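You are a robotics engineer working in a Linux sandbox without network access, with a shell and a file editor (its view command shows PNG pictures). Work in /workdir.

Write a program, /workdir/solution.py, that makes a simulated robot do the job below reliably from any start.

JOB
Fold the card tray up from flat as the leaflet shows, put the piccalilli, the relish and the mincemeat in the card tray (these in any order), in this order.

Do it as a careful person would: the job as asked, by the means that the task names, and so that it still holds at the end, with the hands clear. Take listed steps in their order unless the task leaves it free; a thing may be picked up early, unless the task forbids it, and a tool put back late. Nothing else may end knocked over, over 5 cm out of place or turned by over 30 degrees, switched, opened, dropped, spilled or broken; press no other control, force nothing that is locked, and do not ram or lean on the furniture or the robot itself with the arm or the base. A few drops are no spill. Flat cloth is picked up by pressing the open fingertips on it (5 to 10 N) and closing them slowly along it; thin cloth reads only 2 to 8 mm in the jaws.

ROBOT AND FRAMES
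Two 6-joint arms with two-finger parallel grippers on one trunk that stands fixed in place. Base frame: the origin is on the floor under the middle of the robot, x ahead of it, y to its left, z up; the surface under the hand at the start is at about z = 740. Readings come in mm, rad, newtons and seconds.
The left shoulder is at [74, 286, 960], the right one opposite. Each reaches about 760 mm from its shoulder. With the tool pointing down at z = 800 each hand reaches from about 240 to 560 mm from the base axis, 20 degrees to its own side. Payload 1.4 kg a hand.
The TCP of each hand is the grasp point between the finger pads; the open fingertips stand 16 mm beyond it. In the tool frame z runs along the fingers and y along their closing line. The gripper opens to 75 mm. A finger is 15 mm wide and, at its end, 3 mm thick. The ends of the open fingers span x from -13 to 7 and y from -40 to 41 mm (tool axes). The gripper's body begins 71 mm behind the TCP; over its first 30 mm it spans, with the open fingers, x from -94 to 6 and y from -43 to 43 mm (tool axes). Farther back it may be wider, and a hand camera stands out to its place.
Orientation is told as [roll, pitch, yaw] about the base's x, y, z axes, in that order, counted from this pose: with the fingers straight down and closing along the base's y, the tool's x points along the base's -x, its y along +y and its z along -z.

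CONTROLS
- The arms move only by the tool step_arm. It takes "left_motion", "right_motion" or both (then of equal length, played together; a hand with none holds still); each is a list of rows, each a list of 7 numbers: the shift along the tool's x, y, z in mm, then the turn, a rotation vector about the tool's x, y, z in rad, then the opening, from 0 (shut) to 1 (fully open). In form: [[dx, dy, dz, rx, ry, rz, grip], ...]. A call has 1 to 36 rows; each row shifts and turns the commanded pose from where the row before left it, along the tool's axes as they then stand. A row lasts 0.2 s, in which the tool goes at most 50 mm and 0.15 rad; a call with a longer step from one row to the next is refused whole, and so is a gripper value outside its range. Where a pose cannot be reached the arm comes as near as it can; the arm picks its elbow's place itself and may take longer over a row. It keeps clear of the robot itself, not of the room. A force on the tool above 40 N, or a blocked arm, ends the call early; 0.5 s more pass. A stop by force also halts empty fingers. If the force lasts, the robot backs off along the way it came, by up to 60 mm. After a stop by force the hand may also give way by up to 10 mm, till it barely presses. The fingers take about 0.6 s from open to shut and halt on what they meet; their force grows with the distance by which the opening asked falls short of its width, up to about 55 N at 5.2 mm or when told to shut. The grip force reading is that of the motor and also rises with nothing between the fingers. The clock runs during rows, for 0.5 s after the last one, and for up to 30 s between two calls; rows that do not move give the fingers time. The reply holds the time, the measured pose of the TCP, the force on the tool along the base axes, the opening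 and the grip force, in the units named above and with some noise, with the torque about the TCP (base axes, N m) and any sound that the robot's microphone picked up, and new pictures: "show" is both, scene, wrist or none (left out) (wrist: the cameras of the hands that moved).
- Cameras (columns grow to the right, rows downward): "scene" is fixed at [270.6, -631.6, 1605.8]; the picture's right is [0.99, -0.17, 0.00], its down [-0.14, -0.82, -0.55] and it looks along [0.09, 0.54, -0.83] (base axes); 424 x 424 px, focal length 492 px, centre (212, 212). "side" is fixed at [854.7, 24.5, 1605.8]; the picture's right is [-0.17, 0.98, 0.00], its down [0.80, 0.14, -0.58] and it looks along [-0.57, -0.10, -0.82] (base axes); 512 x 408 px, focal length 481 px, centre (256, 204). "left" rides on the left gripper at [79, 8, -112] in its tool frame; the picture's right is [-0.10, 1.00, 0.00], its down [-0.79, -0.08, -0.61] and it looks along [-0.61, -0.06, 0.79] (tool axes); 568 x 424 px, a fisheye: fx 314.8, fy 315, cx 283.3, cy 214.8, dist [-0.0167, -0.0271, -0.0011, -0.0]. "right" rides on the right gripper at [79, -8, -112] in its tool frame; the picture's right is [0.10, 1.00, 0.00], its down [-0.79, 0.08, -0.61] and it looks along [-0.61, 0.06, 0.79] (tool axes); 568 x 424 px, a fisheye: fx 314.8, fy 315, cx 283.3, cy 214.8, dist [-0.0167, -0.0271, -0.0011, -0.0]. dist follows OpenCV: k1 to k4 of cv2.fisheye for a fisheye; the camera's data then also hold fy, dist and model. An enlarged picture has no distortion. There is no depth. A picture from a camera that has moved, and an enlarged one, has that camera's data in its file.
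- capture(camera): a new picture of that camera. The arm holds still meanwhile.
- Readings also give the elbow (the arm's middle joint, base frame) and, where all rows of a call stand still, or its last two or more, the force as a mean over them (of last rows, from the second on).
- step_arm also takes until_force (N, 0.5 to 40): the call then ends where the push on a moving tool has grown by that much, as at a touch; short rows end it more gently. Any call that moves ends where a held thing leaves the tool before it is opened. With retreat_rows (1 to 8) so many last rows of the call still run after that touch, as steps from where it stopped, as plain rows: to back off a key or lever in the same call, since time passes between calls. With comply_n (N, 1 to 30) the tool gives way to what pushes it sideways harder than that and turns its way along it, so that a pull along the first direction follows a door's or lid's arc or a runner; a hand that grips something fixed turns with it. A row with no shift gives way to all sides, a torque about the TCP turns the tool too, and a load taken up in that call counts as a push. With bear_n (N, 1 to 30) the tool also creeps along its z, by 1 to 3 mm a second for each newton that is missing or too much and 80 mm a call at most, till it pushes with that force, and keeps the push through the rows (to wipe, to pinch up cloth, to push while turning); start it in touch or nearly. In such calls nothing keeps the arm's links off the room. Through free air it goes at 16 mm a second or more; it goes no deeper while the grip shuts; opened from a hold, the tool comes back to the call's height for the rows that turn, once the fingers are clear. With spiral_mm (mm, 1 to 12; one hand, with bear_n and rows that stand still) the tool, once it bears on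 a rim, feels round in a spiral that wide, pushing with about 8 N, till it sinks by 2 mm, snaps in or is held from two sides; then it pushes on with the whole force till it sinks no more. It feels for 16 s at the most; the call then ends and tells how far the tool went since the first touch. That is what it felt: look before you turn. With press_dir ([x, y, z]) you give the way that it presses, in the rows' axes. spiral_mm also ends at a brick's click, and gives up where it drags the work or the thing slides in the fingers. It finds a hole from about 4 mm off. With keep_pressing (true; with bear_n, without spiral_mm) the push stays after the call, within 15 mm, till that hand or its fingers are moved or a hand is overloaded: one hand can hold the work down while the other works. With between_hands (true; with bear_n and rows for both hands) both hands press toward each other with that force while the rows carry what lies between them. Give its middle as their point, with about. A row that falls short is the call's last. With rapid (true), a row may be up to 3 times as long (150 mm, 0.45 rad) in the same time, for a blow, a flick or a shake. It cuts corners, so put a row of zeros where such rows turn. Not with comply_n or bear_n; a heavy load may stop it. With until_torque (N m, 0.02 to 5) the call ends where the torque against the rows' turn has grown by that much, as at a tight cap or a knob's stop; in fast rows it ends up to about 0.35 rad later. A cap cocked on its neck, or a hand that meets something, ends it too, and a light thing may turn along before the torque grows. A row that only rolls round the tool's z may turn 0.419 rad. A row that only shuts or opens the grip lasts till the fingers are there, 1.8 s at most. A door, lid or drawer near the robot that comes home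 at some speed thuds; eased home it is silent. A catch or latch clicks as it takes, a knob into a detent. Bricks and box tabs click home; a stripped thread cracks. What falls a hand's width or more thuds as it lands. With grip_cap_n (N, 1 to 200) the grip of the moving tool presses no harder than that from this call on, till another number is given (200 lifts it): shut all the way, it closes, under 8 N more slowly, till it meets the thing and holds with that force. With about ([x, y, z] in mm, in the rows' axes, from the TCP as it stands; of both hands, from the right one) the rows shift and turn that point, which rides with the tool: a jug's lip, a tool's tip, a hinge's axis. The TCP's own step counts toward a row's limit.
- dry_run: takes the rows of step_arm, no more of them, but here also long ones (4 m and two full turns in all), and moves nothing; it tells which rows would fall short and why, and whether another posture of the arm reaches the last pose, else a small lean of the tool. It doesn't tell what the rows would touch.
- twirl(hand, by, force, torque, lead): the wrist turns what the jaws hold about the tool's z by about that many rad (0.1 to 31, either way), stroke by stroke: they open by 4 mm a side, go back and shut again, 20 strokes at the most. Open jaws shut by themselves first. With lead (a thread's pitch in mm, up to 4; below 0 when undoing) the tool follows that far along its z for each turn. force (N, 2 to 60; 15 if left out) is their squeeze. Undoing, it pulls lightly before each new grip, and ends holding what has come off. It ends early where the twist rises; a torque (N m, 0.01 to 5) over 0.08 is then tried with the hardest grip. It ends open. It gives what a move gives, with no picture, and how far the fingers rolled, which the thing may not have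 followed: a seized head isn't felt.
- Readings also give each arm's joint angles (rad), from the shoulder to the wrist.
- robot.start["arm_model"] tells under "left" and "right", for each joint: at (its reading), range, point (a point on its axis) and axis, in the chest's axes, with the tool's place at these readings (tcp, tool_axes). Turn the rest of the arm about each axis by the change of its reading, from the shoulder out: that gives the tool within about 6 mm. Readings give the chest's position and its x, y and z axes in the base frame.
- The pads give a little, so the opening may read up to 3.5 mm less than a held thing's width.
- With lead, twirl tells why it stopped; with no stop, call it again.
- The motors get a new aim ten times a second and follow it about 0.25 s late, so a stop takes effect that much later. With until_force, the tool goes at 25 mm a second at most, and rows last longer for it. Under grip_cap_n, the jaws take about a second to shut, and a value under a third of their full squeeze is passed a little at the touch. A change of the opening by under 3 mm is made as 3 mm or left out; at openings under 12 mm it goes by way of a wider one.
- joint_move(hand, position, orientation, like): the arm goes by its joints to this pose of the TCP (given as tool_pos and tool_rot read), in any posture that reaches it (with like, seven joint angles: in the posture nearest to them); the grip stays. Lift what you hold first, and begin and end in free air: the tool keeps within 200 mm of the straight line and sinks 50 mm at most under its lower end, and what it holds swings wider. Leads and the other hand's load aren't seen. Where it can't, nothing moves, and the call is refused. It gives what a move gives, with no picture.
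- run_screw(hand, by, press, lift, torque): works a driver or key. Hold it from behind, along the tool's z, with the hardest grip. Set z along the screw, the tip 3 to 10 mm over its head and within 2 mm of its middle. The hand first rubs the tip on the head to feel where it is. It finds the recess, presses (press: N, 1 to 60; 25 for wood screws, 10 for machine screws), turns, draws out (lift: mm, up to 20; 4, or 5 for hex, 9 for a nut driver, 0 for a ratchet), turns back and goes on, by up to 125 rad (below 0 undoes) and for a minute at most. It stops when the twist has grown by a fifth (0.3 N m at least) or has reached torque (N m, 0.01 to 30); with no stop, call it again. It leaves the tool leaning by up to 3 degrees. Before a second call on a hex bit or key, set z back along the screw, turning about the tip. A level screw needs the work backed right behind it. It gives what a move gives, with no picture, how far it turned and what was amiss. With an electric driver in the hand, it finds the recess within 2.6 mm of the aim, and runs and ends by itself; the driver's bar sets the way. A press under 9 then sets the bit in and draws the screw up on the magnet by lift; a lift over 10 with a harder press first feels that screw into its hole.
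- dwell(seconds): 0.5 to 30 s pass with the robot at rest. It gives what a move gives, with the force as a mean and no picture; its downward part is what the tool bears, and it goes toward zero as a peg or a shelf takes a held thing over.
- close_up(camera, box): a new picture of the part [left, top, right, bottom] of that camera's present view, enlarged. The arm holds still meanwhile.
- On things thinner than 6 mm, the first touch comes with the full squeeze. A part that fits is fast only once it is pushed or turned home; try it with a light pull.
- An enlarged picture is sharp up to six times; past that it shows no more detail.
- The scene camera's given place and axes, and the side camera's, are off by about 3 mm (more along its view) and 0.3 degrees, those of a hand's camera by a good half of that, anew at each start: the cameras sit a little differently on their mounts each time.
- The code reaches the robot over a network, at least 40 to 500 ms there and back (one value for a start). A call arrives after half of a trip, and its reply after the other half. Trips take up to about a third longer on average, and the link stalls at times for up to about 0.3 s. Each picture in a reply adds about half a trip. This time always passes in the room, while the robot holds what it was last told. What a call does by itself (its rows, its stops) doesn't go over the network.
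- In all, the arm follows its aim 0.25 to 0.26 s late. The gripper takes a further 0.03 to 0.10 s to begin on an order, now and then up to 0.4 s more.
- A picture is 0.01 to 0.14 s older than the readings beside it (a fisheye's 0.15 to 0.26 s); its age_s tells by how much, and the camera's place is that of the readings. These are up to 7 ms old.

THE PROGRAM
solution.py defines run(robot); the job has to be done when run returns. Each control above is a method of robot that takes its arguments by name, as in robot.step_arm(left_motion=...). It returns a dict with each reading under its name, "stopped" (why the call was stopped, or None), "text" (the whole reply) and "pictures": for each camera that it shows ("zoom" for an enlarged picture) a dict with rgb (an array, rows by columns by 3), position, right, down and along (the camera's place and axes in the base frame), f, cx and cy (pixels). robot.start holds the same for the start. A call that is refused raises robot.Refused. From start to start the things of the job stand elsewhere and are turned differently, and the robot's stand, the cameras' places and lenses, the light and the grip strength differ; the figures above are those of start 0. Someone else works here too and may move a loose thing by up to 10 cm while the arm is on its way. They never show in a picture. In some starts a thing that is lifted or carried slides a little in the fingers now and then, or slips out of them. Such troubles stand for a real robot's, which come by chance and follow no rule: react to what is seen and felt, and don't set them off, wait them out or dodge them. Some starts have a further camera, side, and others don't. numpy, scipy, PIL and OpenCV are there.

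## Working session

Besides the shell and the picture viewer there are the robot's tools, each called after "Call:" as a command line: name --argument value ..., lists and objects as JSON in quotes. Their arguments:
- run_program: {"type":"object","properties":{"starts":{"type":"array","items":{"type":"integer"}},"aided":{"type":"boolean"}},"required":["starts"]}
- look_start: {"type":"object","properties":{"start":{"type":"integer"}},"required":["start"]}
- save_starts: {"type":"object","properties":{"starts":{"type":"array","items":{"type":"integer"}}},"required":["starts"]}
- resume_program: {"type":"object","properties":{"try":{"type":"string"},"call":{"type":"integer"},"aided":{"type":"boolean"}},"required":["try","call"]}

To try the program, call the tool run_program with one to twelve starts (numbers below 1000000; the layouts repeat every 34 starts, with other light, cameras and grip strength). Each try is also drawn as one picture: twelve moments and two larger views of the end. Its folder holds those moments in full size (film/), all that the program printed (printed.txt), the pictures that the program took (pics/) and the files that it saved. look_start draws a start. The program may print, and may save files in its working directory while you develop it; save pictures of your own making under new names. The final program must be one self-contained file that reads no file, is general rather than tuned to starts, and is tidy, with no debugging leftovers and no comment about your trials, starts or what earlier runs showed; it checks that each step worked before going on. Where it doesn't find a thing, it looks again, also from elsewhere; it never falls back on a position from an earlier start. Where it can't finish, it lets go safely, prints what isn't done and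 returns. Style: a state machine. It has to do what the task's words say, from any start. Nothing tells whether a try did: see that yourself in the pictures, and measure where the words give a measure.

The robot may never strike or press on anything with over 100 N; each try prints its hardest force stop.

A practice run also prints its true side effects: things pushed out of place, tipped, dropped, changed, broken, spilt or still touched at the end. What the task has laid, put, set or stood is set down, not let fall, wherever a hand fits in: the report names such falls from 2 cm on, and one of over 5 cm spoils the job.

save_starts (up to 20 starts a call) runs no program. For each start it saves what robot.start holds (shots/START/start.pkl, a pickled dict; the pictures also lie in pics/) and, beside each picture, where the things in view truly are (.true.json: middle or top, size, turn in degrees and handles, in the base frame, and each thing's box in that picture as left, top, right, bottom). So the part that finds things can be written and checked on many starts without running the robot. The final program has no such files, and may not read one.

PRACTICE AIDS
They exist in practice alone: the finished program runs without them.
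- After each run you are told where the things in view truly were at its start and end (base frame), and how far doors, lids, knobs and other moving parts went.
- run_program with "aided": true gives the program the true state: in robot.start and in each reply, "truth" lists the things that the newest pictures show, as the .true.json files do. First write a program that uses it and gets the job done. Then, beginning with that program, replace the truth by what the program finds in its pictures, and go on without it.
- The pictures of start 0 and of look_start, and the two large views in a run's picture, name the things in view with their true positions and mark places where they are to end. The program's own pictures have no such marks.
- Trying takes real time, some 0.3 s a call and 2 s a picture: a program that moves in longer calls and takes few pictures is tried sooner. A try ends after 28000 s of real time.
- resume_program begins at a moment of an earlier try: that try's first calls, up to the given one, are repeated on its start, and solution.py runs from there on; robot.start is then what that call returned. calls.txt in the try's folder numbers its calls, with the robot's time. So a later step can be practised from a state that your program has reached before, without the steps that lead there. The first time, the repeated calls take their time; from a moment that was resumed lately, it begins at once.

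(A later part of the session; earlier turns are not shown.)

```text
truly, parts that move: card tray left outer wall turns from 90 (shut) to 0 (open) degrees: 0 at the start, -0.1 to 90.6 on the way, 89.4 at the end; card tray left back ear turns from 90 (shut) to 0 (open) degrees: 0 at the start, -7.6 to 146.4 on the way, 89.5 at the end; card tray left wall top turns from 90 (shut) to 0 (open) degrees: -0 at the start, -1.4 to 88.6 on the way, 87 at the end; card tray back wall turns from 90 (shut) to 0 (open) degrees: -0 at the start, -0 to 138.2 on the way, 89.4 at the end; card tray left inner wall turns from 90 (shut) to 0 (open) degrees: -0 at the start, -0 to 123.3 on the way, 92.2 at the end; card tray left front ear turns from 90 (shut) to 0 (open) degrees: -0 at the start, -13.6 to 163.9 on the way, 89.5 at the end; card tray right front ear turns from 90 (shut) to 0 (open) degrees: 0 at the start, -13.6 to 163.7 on the way, 89.5 at the end; card tray front wall turns from 90 (shut) to 0 (open) degrees: -0 at the start, -0 to 141 on the way, 89.4 at the end
Done: the tray is folded and holds the three jars.

start 5150: the program ran to its end; ended at 1197 s after 531 calls; force stops 0; side effects: none; picture: runs/110_start5150/film.png
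truly, at the start (base frame, mm): card tray middle [423.0, -80.0, 741.0], turned -88.0 degrees; piccalilli middle [611.0, 129.0, 775.0], turned -23.0 degrees; card tray inside top [427.0, -80.0, 743.0], turned -88.0 degrees; relish middle [663.0, -196.0, 775.0], turned 135.0 degrees; mincemeat middle [625.0, 16.0, 775.0], turned 20.0 degrees; card tray right front ear middle [349.0, -217.0, 741.0], turned to 0.0 degrees (shut 90.0, open 0.0); card tray right outer wall middle [428.0, -217.0, 741.0], turned to 0.0 degrees (shut 90.0, open 0.0); card tray right wall top middle [429.0, -244.0, 741.0], turned to -0.0 degrees (shut 90.0, open 0.0); card tray right inner wall middle [431.0, -271.0, 741.0], turned to -0.0 degrees (shut 90.0, open 0.0); card tray front wall middle [342.0, -83.0, 741.0], turned to -0.0 degrees (shut 90.0, open 0.0); card tray right back ear middle [507.0, -211.0, 741.0], turned to -0.0 degrees (shut 90.0, open 0.0); card tray back wall middle [503.0, -76.0, 741.0], turned to -0.0 degrees (shut 90.0, open 0.0); card tray left front ear middle [338.0, 51.0, 741.0], turned to -0.0 degrees (shut 90.0, open 0.0); card tray left outer wall middle [417.0, 58.0, 741.0], turned to 0.0 degrees (shut 90.0, open 0.0); card tray left wall top middle [416.0, 85.0, 741.0], turned to -0.0 degrees (shut 90.0, open 0.0); card tray left back ear middle [496.0, 58.0, 741.0], turned to 0.0 degrees (shut 90.0, open 0.0)
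truly, at the end (base frame, mm): card tray middle [400.0, 24.0, 741.0], turned -99.0 degrees; piccalilli middle [399.0, 25.0, 778.0], turned -91.0 degrees; card tray inside top [404.0, 24.0, 743.0], turned -99.0 degrees; relish middle [391.0, -38.0, 778.0], turned 140.0 degrees; mincemeat middle [410.0, 85.0, 778.0], turned -19.0 degrees; card tray right wall top middle [384.0, -85.0, 790.0], turned to 88.2 degrees (shut 90.0, open 0.0); card tray left wall top middle [417.0, 133.0, 790.0], turned to 86.7 degrees (shut 90.0, open 0.0); card tray right outer wall middle [383.0, -88.0, 766.0], turned to 89.4 degrees (shut 90.0, open 0.0); card tray left outer wall middle [418.0, 136.0, 766.0], turned to 89.4 degrees (shut 90.0, open 0.0); card tray right front ear middle [352.0, -80.0, 764.0], turned to 89.5 degrees (shut 90.0, open 0.0); card tray right inner wall middle [384.0, -81.0, 766.0], turned to 91.0 degrees (shut 90.0, open 0.0); card tray left inner wall middle [416.0, 129.0, 766.0], turned to 92.5 degrees (shut 90.0, open 0.0); card tray left front ear middle [385.0, 138.0, 764.0], turned to 89.5 degrees (shut 90.0, open 0.0); card tray right back ear middle [415.0, -90.0, 764.0], turned to 89.5 degrees (shut 90.0, open 0.0); card tray left back ear middle [449.0, 128.0, 764.0], turned to 89.5 degrees (shut 90.0, open 0.0); card tray front wall middle [344.0, 33.0, 766.0], turned to 89.4 degrees (shut 90.0, open 0.0)
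truly, parts that move: card tray right front ear turns from 90 (shut) to 0 (open) degrees: 0 at the start, -11 to 163.2 on the way, 89.5 at the end; card tray right outer wall turns from 90 (shut) to 0 (open) degrees: 0 at the start, -0.4 to 90.7 on the way, 89.4 at the end; card tray right wall top turns from 90 (shut) to 0 (open) degrees: -0 at the start, -0 to 89.7 on the way, 88.2 at the end; card tray right inner wall turns from 90 (shut) to 0 (open) degrees: -0 at the start, -0 to 132.2 on the way, 91 at the end; card tray front wall turns from 90 (shut) to 0 (open) degrees: -0 at the start, -0 to 139.8 on the way, 89.4 at the end; card tray right back ear turns from 90 (shut) to 0 (open) degrees: -0 at the start, -8.9 to 141.6 on the way, 89.5 at the end; card tray back wall turns from 90 (shut) to 0 (open) degrees: -0 at the start, -0 to 138.8 on the way, 89.4 at the end; card tray left front ear turns from 90 (shut) to 0 (open) degrees: -0 at the start, -11 to 164.9 on the way, 89.5 at the end
Done: the tray is folded and holds the three jars.

start 5151: the program ran to its end; ended at 1055 s after 491 calls; force stops 0; side effects: none; picture: runs/110_start5151/film.png
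truly, at the start (base frame, mm): card tray middle [482.0, 108.0, 741.0], turned -123.0 degrees; piccalilli middle [419.0, 367.0, 775.0], turned -138.0 degrees; card tray inside top [485.0, 106.0, 743.0], turned -123.0 degrees; relish middle [641.0, -281.0, 775.0], turned 169.0 degrees; mincemeat middle [575.0, -166.0, 775.0], turned 29.0 degrees; card tray front wall middle [414.0, 153.0, 741.0], turned to -0.0 degrees (shut 90.0, open 0.0); card tray right front ear middle [341.0, 40.0, 741.0], turned to 0.0 degrees (shut 90.0, open 0.0); card tray left front ear middle [490.0, 264.0, 741.0], turned to -0.0 degrees (shut 90.0, open 0.0); card tray right outer wall middle [406.0, -7.0, 741.0], turned to 0.0 degrees (shut 90.0, open 0.0); card tray left outer wall middle [557.0, 223.0, 741.0], turned to 0.0 degrees (shut 90.0, open 0.0); card tray right wall top middle [391.0, -29.0, 741.0], turned to -0.0 degrees (shut 90.0, open 0.0); card tray left wall top middle [572.0, 246.0, 741.0], turned to -0.0 degrees (shut 90.0, open 0.0); card tray back wall middle [549.0, 64.0, 741.0], turned to -0.0 degrees (shut 90.0, open 0.0); card tray right inner wall middle [376.0, -52.0, 741.0], turned to -0.0 degrees (shut 90.0, open 0.0); card tray left inner wall middle [587.0, 268.0, 741.0], turned to -0.0 degrees (shut 90.0, open 0.0); card tray right back ear middle [474.0, -48.0, 741.0], turned to -0.0 degrees (shut 90.0, open 0.0)
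truly, at the end (base frame, mm): card tray middle [393.0, 19.0, 741.0], turned -101.0 degrees; piccalilli middle [405.0, 81.0, 778.0], turned 164.0 degrees; card tray inside top [397.0, 18.0, 743.0], turned -101.0 degrees; relish middle [392.0, 21.0, 778.0], turned 172.0 degrees; mincemeat middle [378.0, -46.0, 778.0], turned 62.0 degrees; card tray right wall top middle [371.0, -89.0, 790.0], turned to 86.8 degrees (shut 90.0, open 0.0); card tray left wall top middle [415.0, 127.0, 790.0], turned to 88.0 degrees (shut 90.0, open 0.0); card tray right outer wall middle [370.0, -93.0, 766.0], turned to 89.4 degrees (shut 90.0, open 0.0); card tray right inner wall middle [371.0, -86.0, 766.0], turned to 92.4 degrees (shut 90.0, open 0.0); card tray left outer wall middle [415.0, 130.0, 766.0], turned to 89.4 degrees (shut 90.0, open 0.0); card tray left inner wall middle [414.0, 123.0, 766.0], turned to 91.2 degrees (shut 90.0, open 0.0); card tray left back ear middle [446.0, 120.0, 764.0], turned to 89.5 degrees (shut 90.0, open 0.0); card tray left front ear middle [383.0, 133.0, 764.0], turned to 89.5 degrees (shut 90.0, open 0.0); card tray back wall middle [448.0, 7.0, 766.0], turned to 89.4 degrees (shut 90.0, open 0.0); card tray front wall middle [337.0, 30.0, 766.0], turned to 89.4 degrees (shut 90.0, open 0.0)
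truly, parts that move: card tray front wall turns from 90 (shut) to 0 (open) degrees: -0 at the start, -0 to 140.5 on the way, 89.4 at the end; card tray right front ear turns from 90 (shut) to 0 (open) degrees: 0 at the start, -12.6 to 164 on the way, 89.5 at the end; card tray left front ear turns from 90 (shut) to 0 (open) degrees: -0 at the start, -12.6 to 163.4 on the way, 89.5 at the end; card tray right outer wall turns from 90 (shut) to 0 (open) degrees: 0 at the start, -0.4 to 90.7 on the way, 89.4 at the end; card tray left outer wall turns from 90 (shut) to 0 (open) degrees: 0 at the start, -2.5 to 90.7 on the way, 89.4 at the end; card tray right wall top turns from 90 (shut) to 0 (open) degrees: -0 at the start, -0.6 to 88.4 on the way, 86.8 at the end; card tray left wall top turns from 90 (shut) to 0 (open) degrees: -0 at the start, -2.5 to 89.6 on the way, 88 at the end; card tray back wall turns from 90 (shut) to 0 (open) degrees: -0 at the start, -0 to 141.1 on the way, 89.4 at the end
Done: the tray is folded and holds the three jars.

start 5152: the program ran to its end; ended at 1156 s after 490 calls; force stops 1, the hardest at 40 N; side effects: none; picture: runs/110_start5152/film.png
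truly, at the start (base frame, mm): card tray middle [497.0, 160.0, 741.0], turned -93.0 degrees; piccalilli middle [455.0, 423.0, 775.0], turned 26.0 degrees; card tray inside top [501.0, 160.0, 743.0], turned -93.0 degrees; relish middle [353.0, -164.0, 775.0], turned -63.0 degrees; mincemeat middle [487.0, -117.0, 775.0], turned -77.0 degrees; card tray front wall middle [417.0, 164.0, 741.0], turned to -0.0 degrees (shut 90.0, open 0.0); card tray left front ear middle [425.0, 298.0, 741.0], turned to -0.0 degrees (shut 90.0, open 0.0); card tray right front ear middle [412.0, 29.0, 741.0], turned to 0.0 degrees (shut 90.0, open 0.0); card tray left outer wall middle [504.0, 297.0, 741.0], turned to 0.0 degrees (shut 90.0, open 0.0); card tray left wall top middle [505.0, 325.0, 741.0], turned to -0.0 degrees (shut 90.0, open 0.0); card tray left inner wall middle [507.0, 351.0, 741.0], turned to -0.0 degrees (shut 90.0, open 0.0); card tray right inner wall middle [488.0, -32.0, 741.0], turned to -0.0 degrees (shut 90.0, open 0.0); card tray right wall top middle [489.0, -5.0, 741.0], turned to -0.0 degrees (shut 90.0, open 0.0); card tray right outer wall middle [491.0, 23.0, 741.0], turned to 0.0 degrees (shut 90.0, open 0.0); card tray back wall middle [578.0, 156.0, 741.0], turned to -0.0 degrees (shut 90.0, open 0.0); card tray left back ear middle [583.0, 290.0, 741.0], turned to 0.0 degrees (shut 90.0, open 0.0)
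truly, at the end (base frame, mm): card tray middle [384.0, -21.0, 741.0], turned -98.0 degrees; piccalilli middle [393.0, 40.0, 778.0], turned -27.0 degrees; card tray inside top [387.0, -21.0, 743.0], turned -98.0 degrees; relish middle [383.0, -23.0, 778.0], turned -26.0 degrees; mincemeat middle [374.0, -83.0, 778.0], turned -114.0 degrees; card tray right wall top middle [368.0, -130.0, 790.0], turned to 86.9 degrees (shut 90.0, open 0.0); card tray left wall top middle [399.0, 89.0, 790.0], turned to 88.8 degrees (shut 90.0, open 0.0); card tray right outer wall middle [367.0, -133.0, 766.0], turned to 89.4 degrees (shut 90.0, open 0.0); card tray right inner wall middle [368.0, -126.0, 766.0], turned to 92.2 degrees (shut 90.0, open 0.0); card tray right front ear middle [336.0, -125.0, 764.0], turned to 89.5 degrees (shut 90.0, open 0.0); card tray right back ear middle [400.0, -134.0, 764.0], turned to 89.5 degrees (shut 90.0, open 0.0); card tray left outer wall middle [400.0, 92.0, 766.0], turned to 89.4 degrees (shut 90.0, open 0.0); card tray left back ear middle [431.0, 84.0, 764.0], turned to 89.5 degrees (shut 90.0, open 0.0); card tray left inner wall middle [399.0, 85.0, 766.0], turned to 90.4 degrees (shut 90.0, open 0.0); card tray left front ear middle [367.0, 93.0, 764.0], turned to 89.5 degrees (shut 90.0, open 0.0); card tray front wall middle [327.0, -12.0, 766.0], turned to 89.4 degrees (shut 90.0, open 0.0)
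truly, parts that move: card tray front wall turns from 90 (shut) to 0 (open) degrees: -0 at the start, -0 to 142.7 on the way, 89.4 at the end; card tray left front ear turns from 90 (shut) to 0 (open) degrees: -0 at the start, -18.7 to 162.4 on the way, 89.5 at the end; card tray right front ear turns from 90 (shut) to 0 (open) degrees: 0 at the start, -18.7 to 164 on the way, 89.5 at the end; card tray left outer wall turns from 90 (shut) to 0 (open) degrees: 0 at the start, -0.4 to 90.6 on the way, 89.4 at the end; card tray left wall top turns from 90 (shut) to 0 (open) degrees: -0 at the start, -0 to 90.3 on the way, 88.8 at the end; card tray left inner wall turns from 90 (shut) to 0 (open) degrees: -0 at the start, -0 to 126.9 on the way, 90.4 at the end; card tray right inner wall turns from 90 (shut) to 0 (open) degrees: -0 at the start, -0 to 133.1 on the way, 92.2 at the end; card tray right wall top turns from 90 (shut) to 0 (open) degrees: -0 at the start, -0.2 to 88.5 on the way, 86.9 at the end
fold: stopped in row 25 (right hand): the force on the tool passed its limit at 40 N (the readings are from after the stop); the commanded pose is now the measured one
Done: the tray is folded and holds the three jars.

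start 5153: the program ran to its end; ended at 1317 s after 516 calls; force stops 0; side effects: none; picture: runs/110_start5153/film.png
truly, at the start (base frame, mm): card tray middle [361.0, 47.0, 741.0], turned -97.0 degrees; piccalilli middle [249.0, 272.0, 775.0], turned -60.0 degrees; card tray inside top [365.0, 47.0, 743.0], turned -97.0 degrees; relish middle [277.0, -186.0, 775.0], turned 92.0 degrees; mincemeat middle [601.0, -155.0, 775.0], turned 21.0 degrees; card tray right front ear middle [265.0, -76.0, 741.0], turned to 0.0 degrees (shut 90.0, open 0.0); card tray right outer wall middle [343.0, -89.0, 741.0], turned to 0.0 degrees (shut 90.0, open 0.0); card tray right wall top middle [339.0, -116.0, 741.0], turned to -0.0 degrees (shut 90.0, open 0.0); card tray right inner wall middle [336.0, -143.0, 741.0], turned to -0.0 degrees (shut 90.0, open 0.0); card tray left front ear middle [299.0, 191.0, 741.0], turned to -0.0 degrees (shut 90.0, open 0.0); card tray front wall middle [281.0, 58.0, 741.0], turned to -0.0 degrees (shut 90.0, open 0.0); card tray left outer wall middle [378.0, 184.0, 741.0], turned to 0.0 degrees (shut 90.0, open 0.0); card tray right back ear middle [422.0, -96.0, 741.0], turned to -0.0 degrees (shut 90.0, open 0.0); card tray left wall top middle [382.0, 211.0, 741.0], turned to -0.0 degrees (shut 90.0, open 0.0); card tray left inner wall middle [385.0, 238.0, 741.0], turned to -0.0 degrees (shut 90.0, open 0.0); card tray left back ear middle [457.0, 171.0, 741.0], turned to 0.0 degrees (shut 90.0, open 0.0)
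truly, at the end (base frame, mm): card tray middle [350.0, -88.0, 741.0], turned -96.0 degrees; piccalilli middle [357.0, -25.0, 778.0], turned -120.0 degrees; relish middle [344.0, -151.0, 778.0], turned 130.0 degrees; mincemeat middle [350.0, -91.0, 778.0], turned 15.0 degrees; card tray right wall top middle [338.0, -197.0, 790.0], turned to 87.0 degrees (shut 90.0, open 0.0); card tray left wall top middle [362.0, 22.0, 790.0], turned to 88.2 degrees (shut 90.0, open 0.0); card tray right outer wall middle [338.0, -201.0, 766.0], turned to 89.4 degrees (shut 90.0, open 0.0); card tray right inner wall middle [339.0, -193.0, 766.0], turned to 92.2 degrees (shut 90.0, open 0.0); card tray right back ear middle [370.0, -201.0, 764.0], turned to 89.5 degrees (shut 90.0, open 0.0); card tray left outer wall middle [362.0, 25.0, 766.0], turned to 89.4 degrees (shut 90.0, open 0.0); card tray left back ear middle [394.0, 18.0, 764.0], turned to 89.5 degrees (shut 90.0, open 0.0); card tray left inner wall middle [361.0, 18.0, 766.0], turned to 91.0 degrees (shut 90.0, open 0.0); card tray left front ear middle [329.0, 25.0, 764.0], turned to 89.5 degrees (shut 90.0, open 0.0); leaflet middle [611.0, 130.0, 873.0], turned -75.0 degrees; card tray front wall middle [294.0, -82.0, 766.0], turned to 89.4 degrees (shut 90.0, open 0.0); card tray back wall middle [406.0, -94.0, 766.0], turned to 89.4 degrees (shut 90.0, open 0.0)
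truly, parts that move: card tray right front ear turns from 90 (shut) to 0 (open) degrees: 0 at the start, -16.6 to 164.5 on the way, 89.5 at the end; card tray right outer wall turns from 90 (shut) to 0 (open) degrees: 0 at the start, -0.3 to 90.7 on the way, 89.4 at the end; card tray right wall top turns from 90 (shut) to 0 (open) degrees: -0 at the start, -0 to 88.5 on the way, 87 at the end; card tray right inner wall turns from 90 (shut) to 0 (open) degrees: -0 at the start, -0 to 131.5 on the way, 92.2 at the end; card tray left front ear turns from 90 (shut) to 0 (open) degrees: -0 at the start, -16.6 to 163 on the way, 89.5 at the end; card tray front wall turns from 90 (shut) to 0 (open) degrees: -0 at the start, -0 to 142 on the way, 89.4 at the end; card tray left outer wall turns from 90 (shut) to 0 (open) degrees: 0 at the start, -0.3 to 90.7 on the way, 89.4 at the end; card tray right back ear turns from 90 (shut) to 0 (open) degrees: -0 at the start, -13.2 to 149.3 on the way, 89.5 at the end
load: stopped in row 9 (left hand): the held thing left the tool; the commanded pose is now the measured one
Done: the tray is folded and holds the three jars.

start 5154: the program ran to its end; ended at 1132 s after 497 calls; force stops 0; side effects: none; picture: runs/110_start5154/film.png
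truly, at the start (base frame, mm): card tray middle [475.0, 140.0, 741.0], turned -64.0 degrees; piccalilli middle [316.0, 347.0, 775.0], turned -98.0 degrees; card tray inside top [478.0, 142.0, 743.0], turned -64.0 degrees; relish middle [468.0, -218.0, 775.0], turned -119.0 degrees; mincemeat middle [315.0, -243.0, 775.0], turned 48.0 degrees; card tray right front ear middle [462.0, -16.0, 741.0], turned to 0.0 degrees (shut 90.0, open 0.0); card tray left front ear middle [345.0, 226.0, 741.0], turned to -0.0 degrees (shut 90.0, open 0.0); card tray front wall middle [402.0, 105.0, 741.0], turned to -0.0 degrees (shut 90.0, open 0.0); card tray left outer wall middle [415.0, 264.0, 741.0], turned to 0.0 degrees (shut 90.0, open 0.0); card tray left wall top middle [403.0, 288.0, 741.0], turned to -0.0 degrees (shut 90.0, open 0.0); card tray right outer wall middle [535.0, 16.0, 741.0], turned to 0.0 degrees (shut 90.0, open 0.0); card tray right wall top middle [547.0, -8.0, 741.0], turned to -0.0 degrees (shut 90.0, open 0.0); card tray left inner wall middle [391.0, 312.0, 741.0], turned to -0.0 degrees (shut 90.0, open 0.0); card tray right inner wall middle [559.0, -33.0, 741.0], turned to -0.0 degrees (shut 90.0, open 0.0); card tray left back ear middle [487.0, 295.0, 741.0], turned to 0.0 degrees (shut 90.0, open 0.0); card tray back wall middle [547.0, 175.0, 741.0], turned to -0.0 degrees (shut 90.0, open 0.0)
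truly, at the end (base frame, mm): card tray middle [385.0, -11.0, 741.0], turned -99.0 degrees; piccalilli middle [394.0, 50.0, 778.0], turned -153.0 degrees; card tray inside top [389.0, -12.0, 743.0], turned -99.0 degrees; relish middle [376.0, -73.0, 778.0], turned -83.0 degrees; mincemeat middle [385.0, -13.0, 778.0], turned 84.0 degrees; card tray right wall top middle [367.0, -120.0, 790.0], turned to 87.9 degrees (shut 90.0, open 0.0); card tray left wall top middle [402.0, 97.0, 790.0], turned to 87.7 degrees (shut 90.0, open 0.0); card tray right outer wall middle [367.0, -124.0, 766.0], turned to 89.4 degrees (shut 90.0, open 0.0); card tray left outer wall middle [403.0, 101.0, 766.0], turned to 89.4 degrees (shut 90.0, open 0.0); card tray right inner wall middle [368.0, -116.0, 766.0], turned to 91.3 degrees (shut 90.0, open 0.0); card tray right back ear middle [399.0, -125.0, 764.0], turned to 89.5 degrees (shut 90.0, open 0.0); card tray left back ear middle [434.0, 92.0, 764.0], turned to 89.5 degrees (shut 90.0, open 0.0); card tray right front ear middle [335.0, -115.0, 764.0], turned to 89.5 degrees (shut 90.0, open 0.0); card tray left inner wall middle [402.0, 94.0, 766.0], turned to 91.4 degrees (shut 90.0, open 0.0); card tray left front ear middle [370.0, 102.0, 764.0], turned to 89.5 degrees (shut 90.0, open 0.0); card tray back wall middle [441.0, -20.0, 766.0], turned to 89.4 degrees (shut 90.0, open 0.0)
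truly, parts that move: card tray right front ear turns from 90 (shut) to 0 (open) degrees: 0 at the start, -11.2 to 163 on the way, 89.5 at the end; card tray left front ear turns from 90 (shut) to 0 (open) degrees: -0 at the start, -11.2 to 163.7 on the way, 89.5 at the end; card tray front wall turns from 90 (shut) to 0 (open) degrees: -0 at the start, -0 to 139.9 on the way, 89.4 at the end; card tray left outer wall turns from 90 (shut) to 0 (open) degrees: 0 at the start, -0.2 to 91 on the way, 89.4 at the end; card tray left wall top turns from 90 (shut) to 0 (open) degrees: -0 at the start, -1.7 to 89.3 on the way, 87.7 at the end; card tray right outer wall turns from 90 (shut) to 0 (open) degrees: 0 at the start, -0.3 to 90.7 on the way, 89.4 at the end; card tray right wall top turns from 90 (shut) to 0 (open) degrees: -0 at the start, -0.3 to 89.4 on the way, 87.9 at the end; card tray left inner wall turns from 90 (shut) to 0 (open) degrees: -0 at the start, -0 to 123.7 on the way, 91.4 at the end
Done: the tray is folded and holds the three jars.

start 5167: the program ran to its end; ended at 1111 s after 499 calls; force stops 0; side effects: none; picture: runs/110_start5167/film.png
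truly, at the start (base frame, mm): card tray middle [526.0, 78.0, 741.0], turned -97.0 degrees; piccalilli middle [442.0, 331.0, 775.0], turned 66.0 degrees; card tray inside top [530.0, 78.0, 743.0], turned -97.0 degrees; relish middle [490.0, -299.0, 775.0], turned -32.0 degrees; mincemeat middle [686.0, -191.0, 775.0], turned 73.0 degrees; card tray front wall middle [446.0, 88.0, 741.0], turned to -0.0 degrees (shut 90.0, open 0.0); card tray left front ear middle [465.0, 222.0, 741.0], turned to -0.0 degrees (shut 90.0, open 0.0); card tray right front ear middle [430.0, -45.0, 741.0], turned to 0.0 degrees (shut 90.0, open 0.0); card tray left outer wall middle [544.0, 214.0, 741.0], turned to 0.0 degrees (shut 90.0, open 0.0); card tray left wall top middle [547.0, 242.0, 741.0], turned to -0.0 degrees (shut 90.0, open 0.0); card tray left inner wall middle [551.0, 268.0, 741.0], turned to -0.0 degrees (shut 90.0, open 0.0); card tray right outer wall middle [508.0, -58.0, 741.0], turned to 0.0 degrees (shut 90.0, open 0.0); card tray right wall top middle [505.0, -85.0, 741.0], turned to -0.0 degrees (shut 90.0, open 0.0); card tray back wall middle [606.0, 68.0, 741.0], turned to -0.0 degrees (shut 90.0, open 0.0); card tray right inner wall middle [501.0, -112.0, 741.0], turned to -0.0 degrees (shut 90.0, open 0.0); card tray left back ear middle [622.0, 201.0, 741.0], turned to 0.0 degrees (shut 90.0, open 0.0)
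truly, at the end (base frame, mm): card tray middle [400.0, -13.0, 741.0], turned -101.0 degrees; piccalilli middle [411.0, 49.0, 778.0], turned 10.0 degrees; card tray inside top [404.0, -13.0, 743.0], turned -101.0 degrees; relish middle [387.0, -74.0, 778.0], turned 3.0 degrees; mincemeat middle [398.0, -14.0, 778.0], turned 126.0 degrees; card tray right wall top middle [379.0, -121.0, 790.0], turned to 87.9 degrees (shut 90.0, open 0.0); card tray left wall top middle [421.0, 96.0, 790.0], turned to 87.0 degrees (shut 90.0, open 0.0); card tray right outer wall middle [378.0, -124.0, 766.0], turned to 89.4 degrees (shut 90.0, open 0.0); card tray right inner wall middle [379.0, -117.0, 766.0], turned to 91.2 degrees (shut 90.0, open 0.0); card tray right back ear middle [410.0, -127.0, 764.0], turned to 89.5 degrees (shut 90.0, open 0.0); card tray left outer wall middle [422.0, 99.0, 766.0], turned to 89.4 degrees (shut 90.0, open 0.0); card tray right front ear middle [347.0, -115.0, 764.0], turned to 89.5 degrees (shut 90.0, open 0.0); card tray left inner wall middle [420.0, 92.0, 766.0], turned to 92.1 degrees (shut 90.0, open 0.0); card tray left back ear middle [453.0, 89.0, 764.0], turned to 89.5 degrees (shut 90.0, open 0.0); card tray left front ear middle [389.0, 102.0, 764.0], turned to 89.5 degrees (shut 90.0, open 0.0); card tray back wall middle [455.0, -24.0, 766.0], turned to 89.4 degrees (shut 90.0, open 0.0)
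truly, parts that move: card tray front wall turns from 90 (shut) to 0 (open) degrees: -0 at the start, -0 to 141 on the way, 89.4 at the end; card tray left front ear turns from 90 (shut) to 0 (open) degrees: -0 at the start, -13.4 to 164.2 on the way, 89.5 at the end; card tray right front ear turns from 90 (shut) to 0 (open) degrees: 0 at the start, -13.4 to 163.4 on the way, 89.5 at the end; card tray left outer wall turns from 90 (shut) to 0 (open) degrees: 0 at the start, -0.7 to 90.7 on the way, 89.4 at the end; card tray left wall top turns from 90 (shut) to 0 (open) degrees: -0 at the start, -0.4 to 88.6 on the way, 87 at the end; card tray left inner wall turns from 90 (shut) to 0 (open) degrees: -0 at the start, -0 to 122.9 on the way, 92.1 at the end; card tray right outer wall turns from 90 (shut) to 0 (open) degrees: 0 at the start, -0.2 to 90.7 on the way, 89.4 at the end; card tray right wall top turns from 90 (shut) to 0 (open) degrees: -0 at the start, -1.9 to 89.5 on the way, 87.9 at the end
Done: the tray is folded and holds the three jars.

start 5168: the program ran to its end; ended at 1040 s after 443 calls; force stops 0; side effects: none; picture: runs/110_start5168/film.png
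truly, at the start (base frame, mm): card tray middle [395.0, -37.0, 741.0], turned -125.0 degrees; piccalilli middle [326.0, 249.0, 775.0], turned -35.0 degrees; card tray inside top [399.0, -40.0, 743.0], turned -125.0 degrees; relish middle [576.0, -337.0, 775.0], turned -11.0 degrees; mincemeat middle [370.0, -399.0, 775.0], turned 14.0 degrees; card tray right inner wall middle [286.0, -195.0, 741.0], turned to -0.0 degrees (shut 90.0, open 0.0); card tray right wall top middle [301.0, -173.0, 741.0], turned to -0.0 degrees (shut 90.0, open 0.0); card tray right back ear middle [384.0, -193.0, 741.0], turned to -0.0 degrees (shut 90.0, open 0.0); card tray right outer wall middle [317.0, -150.0, 741.0], turned to 0.0 degrees (shut 90.0, open 0.0); card tray front wall middle [329.0, 9.0, 741.0], turned to -0.0 degrees (shut 90.0, open 0.0); card tray right front ear middle [254.0, -103.0, 741.0], turned to 0.0 degrees (shut 90.0, open 0.0); card tray back wall middle [462.0, -83.0, 741.0], turned to -0.0 degrees (shut 90.0, open 0.0); card tray left front ear middle [407.0, 118.0, 741.0], turned to -0.0 degrees (shut 90.0, open 0.0); card tray left outer wall middle [474.0, 76.0, 741.0], turned to 0.0 degrees (shut 90.0, open 0.0); card tray left wall top middle [489.0, 98.0, 741.0], turned to -0.0 degrees (shut 90.0, open 0.0); card tray left inner wall middle [505.0, 120.0, 741.0], turned to -0.0 degrees (shut 90.0, open 0.0)
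truly, at the end (base frame, mm): card tray middle [382.0, -11.0, 741.0], turned -99.0 degrees; piccalilli middle [391.0, 50.0, 778.0], turned -90.0 degrees; card tray inside top [386.0, -11.0, 743.0], turned -99.0 degrees; relish middle [371.0, -73.0, 778.0], turned 24.0 degrees; mincemeat middle [382.0, -12.0, 778.0], turned 50.0 degrees; card tray right wall top middle [365.0, -120.0, 790.0], turned to 86.9 degrees (shut 90.0, open 0.0); card tray left wall top middle [399.0, 98.0, 790.0], turned to 88.2 degrees (shut 90.0, open 0.0); card tray right outer wall middle [364.0, -123.0, 766.0], turned to 89.4 degrees (shut 90.0, open 0.0); card tray right inner wall middle [365.0, -116.0, 766.0], turned to 92.2 degrees (shut 90.0, open 0.0); card tray right back ear middle [396.0, -124.0, 764.0], turned to 89.5 degrees (shut 90.0, open 0.0); card tray right front ear middle [333.0, -114.0, 764.0], turned to 89.5 degrees (shut 90.0, open 0.0); card tray left outer wall middle [399.0, 102.0, 766.0], turned to 89.4 degrees (shut 90.0, open 0.0); card tray left back ear middle [431.0, 93.0, 764.0], turned to 89.5 degrees (shut 90.0, open 0.0); card tray left inner wall middle [398.0, 94.0, 766.0], turned to 90.9 degrees (shut 90.0, open 0.0); card tray left front ear middle [367.0, 103.0, 764.0], turned to 89.5 degrees (shut 90.0, open 0.0); card tray back wall middle [438.0, -19.0, 766.0], turned to 89.4 degrees (shut 90.0, open 0.0)
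truly, parts that move: card tray right inner wall turns from 90 (shut) to 0 (open) degrees: -0 at the start, -0.1 to 131 on the way, 92.2 at the end; card tray right wall top turns from 90 (shut) to 0 (open) degrees: -0 at the start, -0.4 to 88.4 on the way, 86.9 at the end; card tray right back ear turns from 90 (shut) to 0 (open) degrees: -0 at the start, -11.5 to 142.4 on the way, 89.5 at the end; card tray right outer wall turns from 90 (shut) to 0 (open) degrees: 0 at the start, -0.4 to 90.7 on the way, 89.4 at the end; card tray front wall turns from 90 (shut) to 0 (open) degrees: -0 at the start, -0 to 138.5 on the way, 89.4 at the end; card tray right front ear turns from 90 (shut) to 0 (open) degrees: 0 at the start, -8.3 to 162.9 on the way, 89.5 at the end; card tray back wall turns from 90 (shut) to 0 (open) degrees: -0 at the start, -0 to 140 on the way, 89.4 at the end; card tray left front ear turns from 90 (shut) to 0 (open) degrees: -0 at the start, -8.3 to 163.6 on the way, 89.5 at the end
Done: the tray is folded and holds the three jars.
```

```bash
cd /workdir && cmp solution.py tmp/solution_run108.py && cmp solution.py runs/110_start5153/solution.py && echo "solution.py = the file that ran"; grep -H -v "^Done" runs/10[89]_start*/printed.txt runs/110_start*/printed.txt; cat runs/10[89]_start*/printed.txt runs/110_start*/printed.txt | grep -c "^Done"; grep -n -i "truth\|pickle\|open(\|debug\|TODO\|imwrite" solution.py; python3 -m pyflakes solution.py 2>&1 | head
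```

```text
solution.py = the file that ran
runs/108_start131/printed.txt:load: stopped in row 7 (right hand): the held thing left the tool; the commanded pose is now the measured one
runs/110_start5152/printed.txt:fold: stopped in row 25 (right hand): the force on the tool passed its limit at 40 N (the readings are from after the stop); the commanded pose is now the measured one
runs/110_start5153/printed.txt:load: stopped in row 9 (left hand): the held thing left the tool; the commanded pose is now the measured one
34
python3.13: No module named pyflakes
```

View /workdir/runs/110_start5153/film.png

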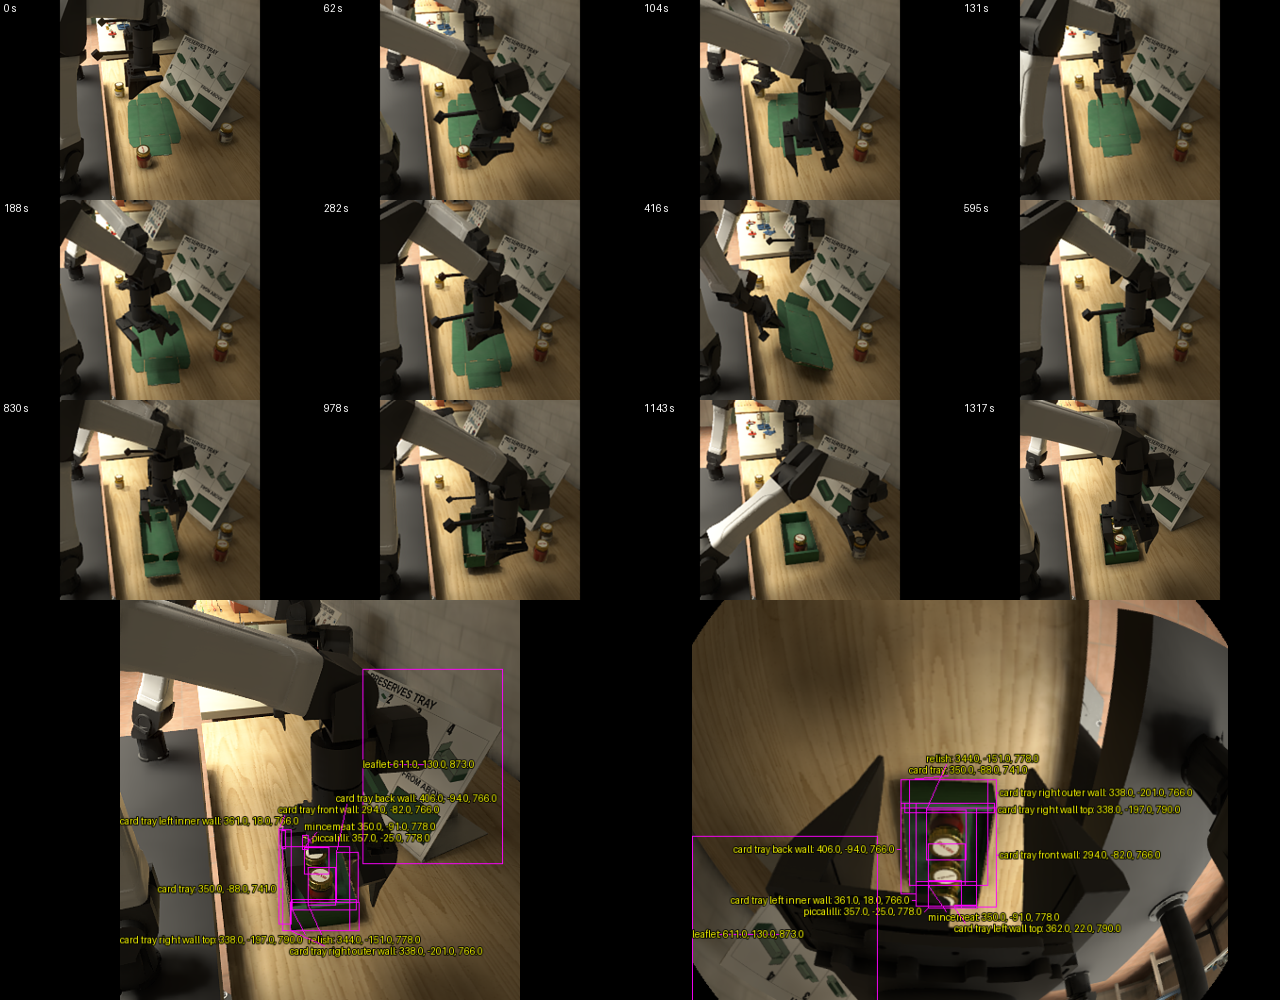

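View /workdir/runs/110_start5152/film.png

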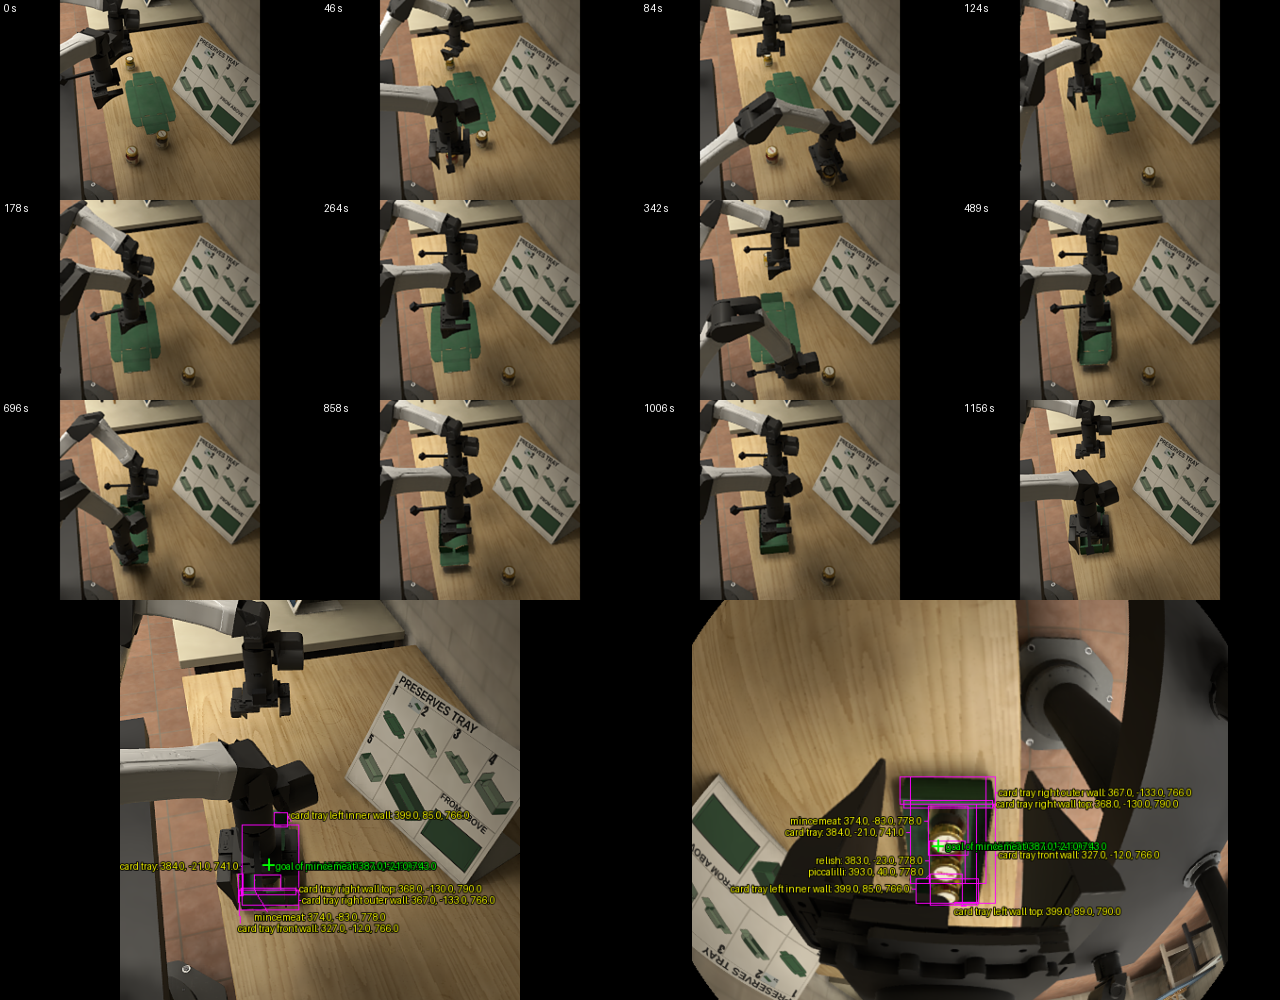

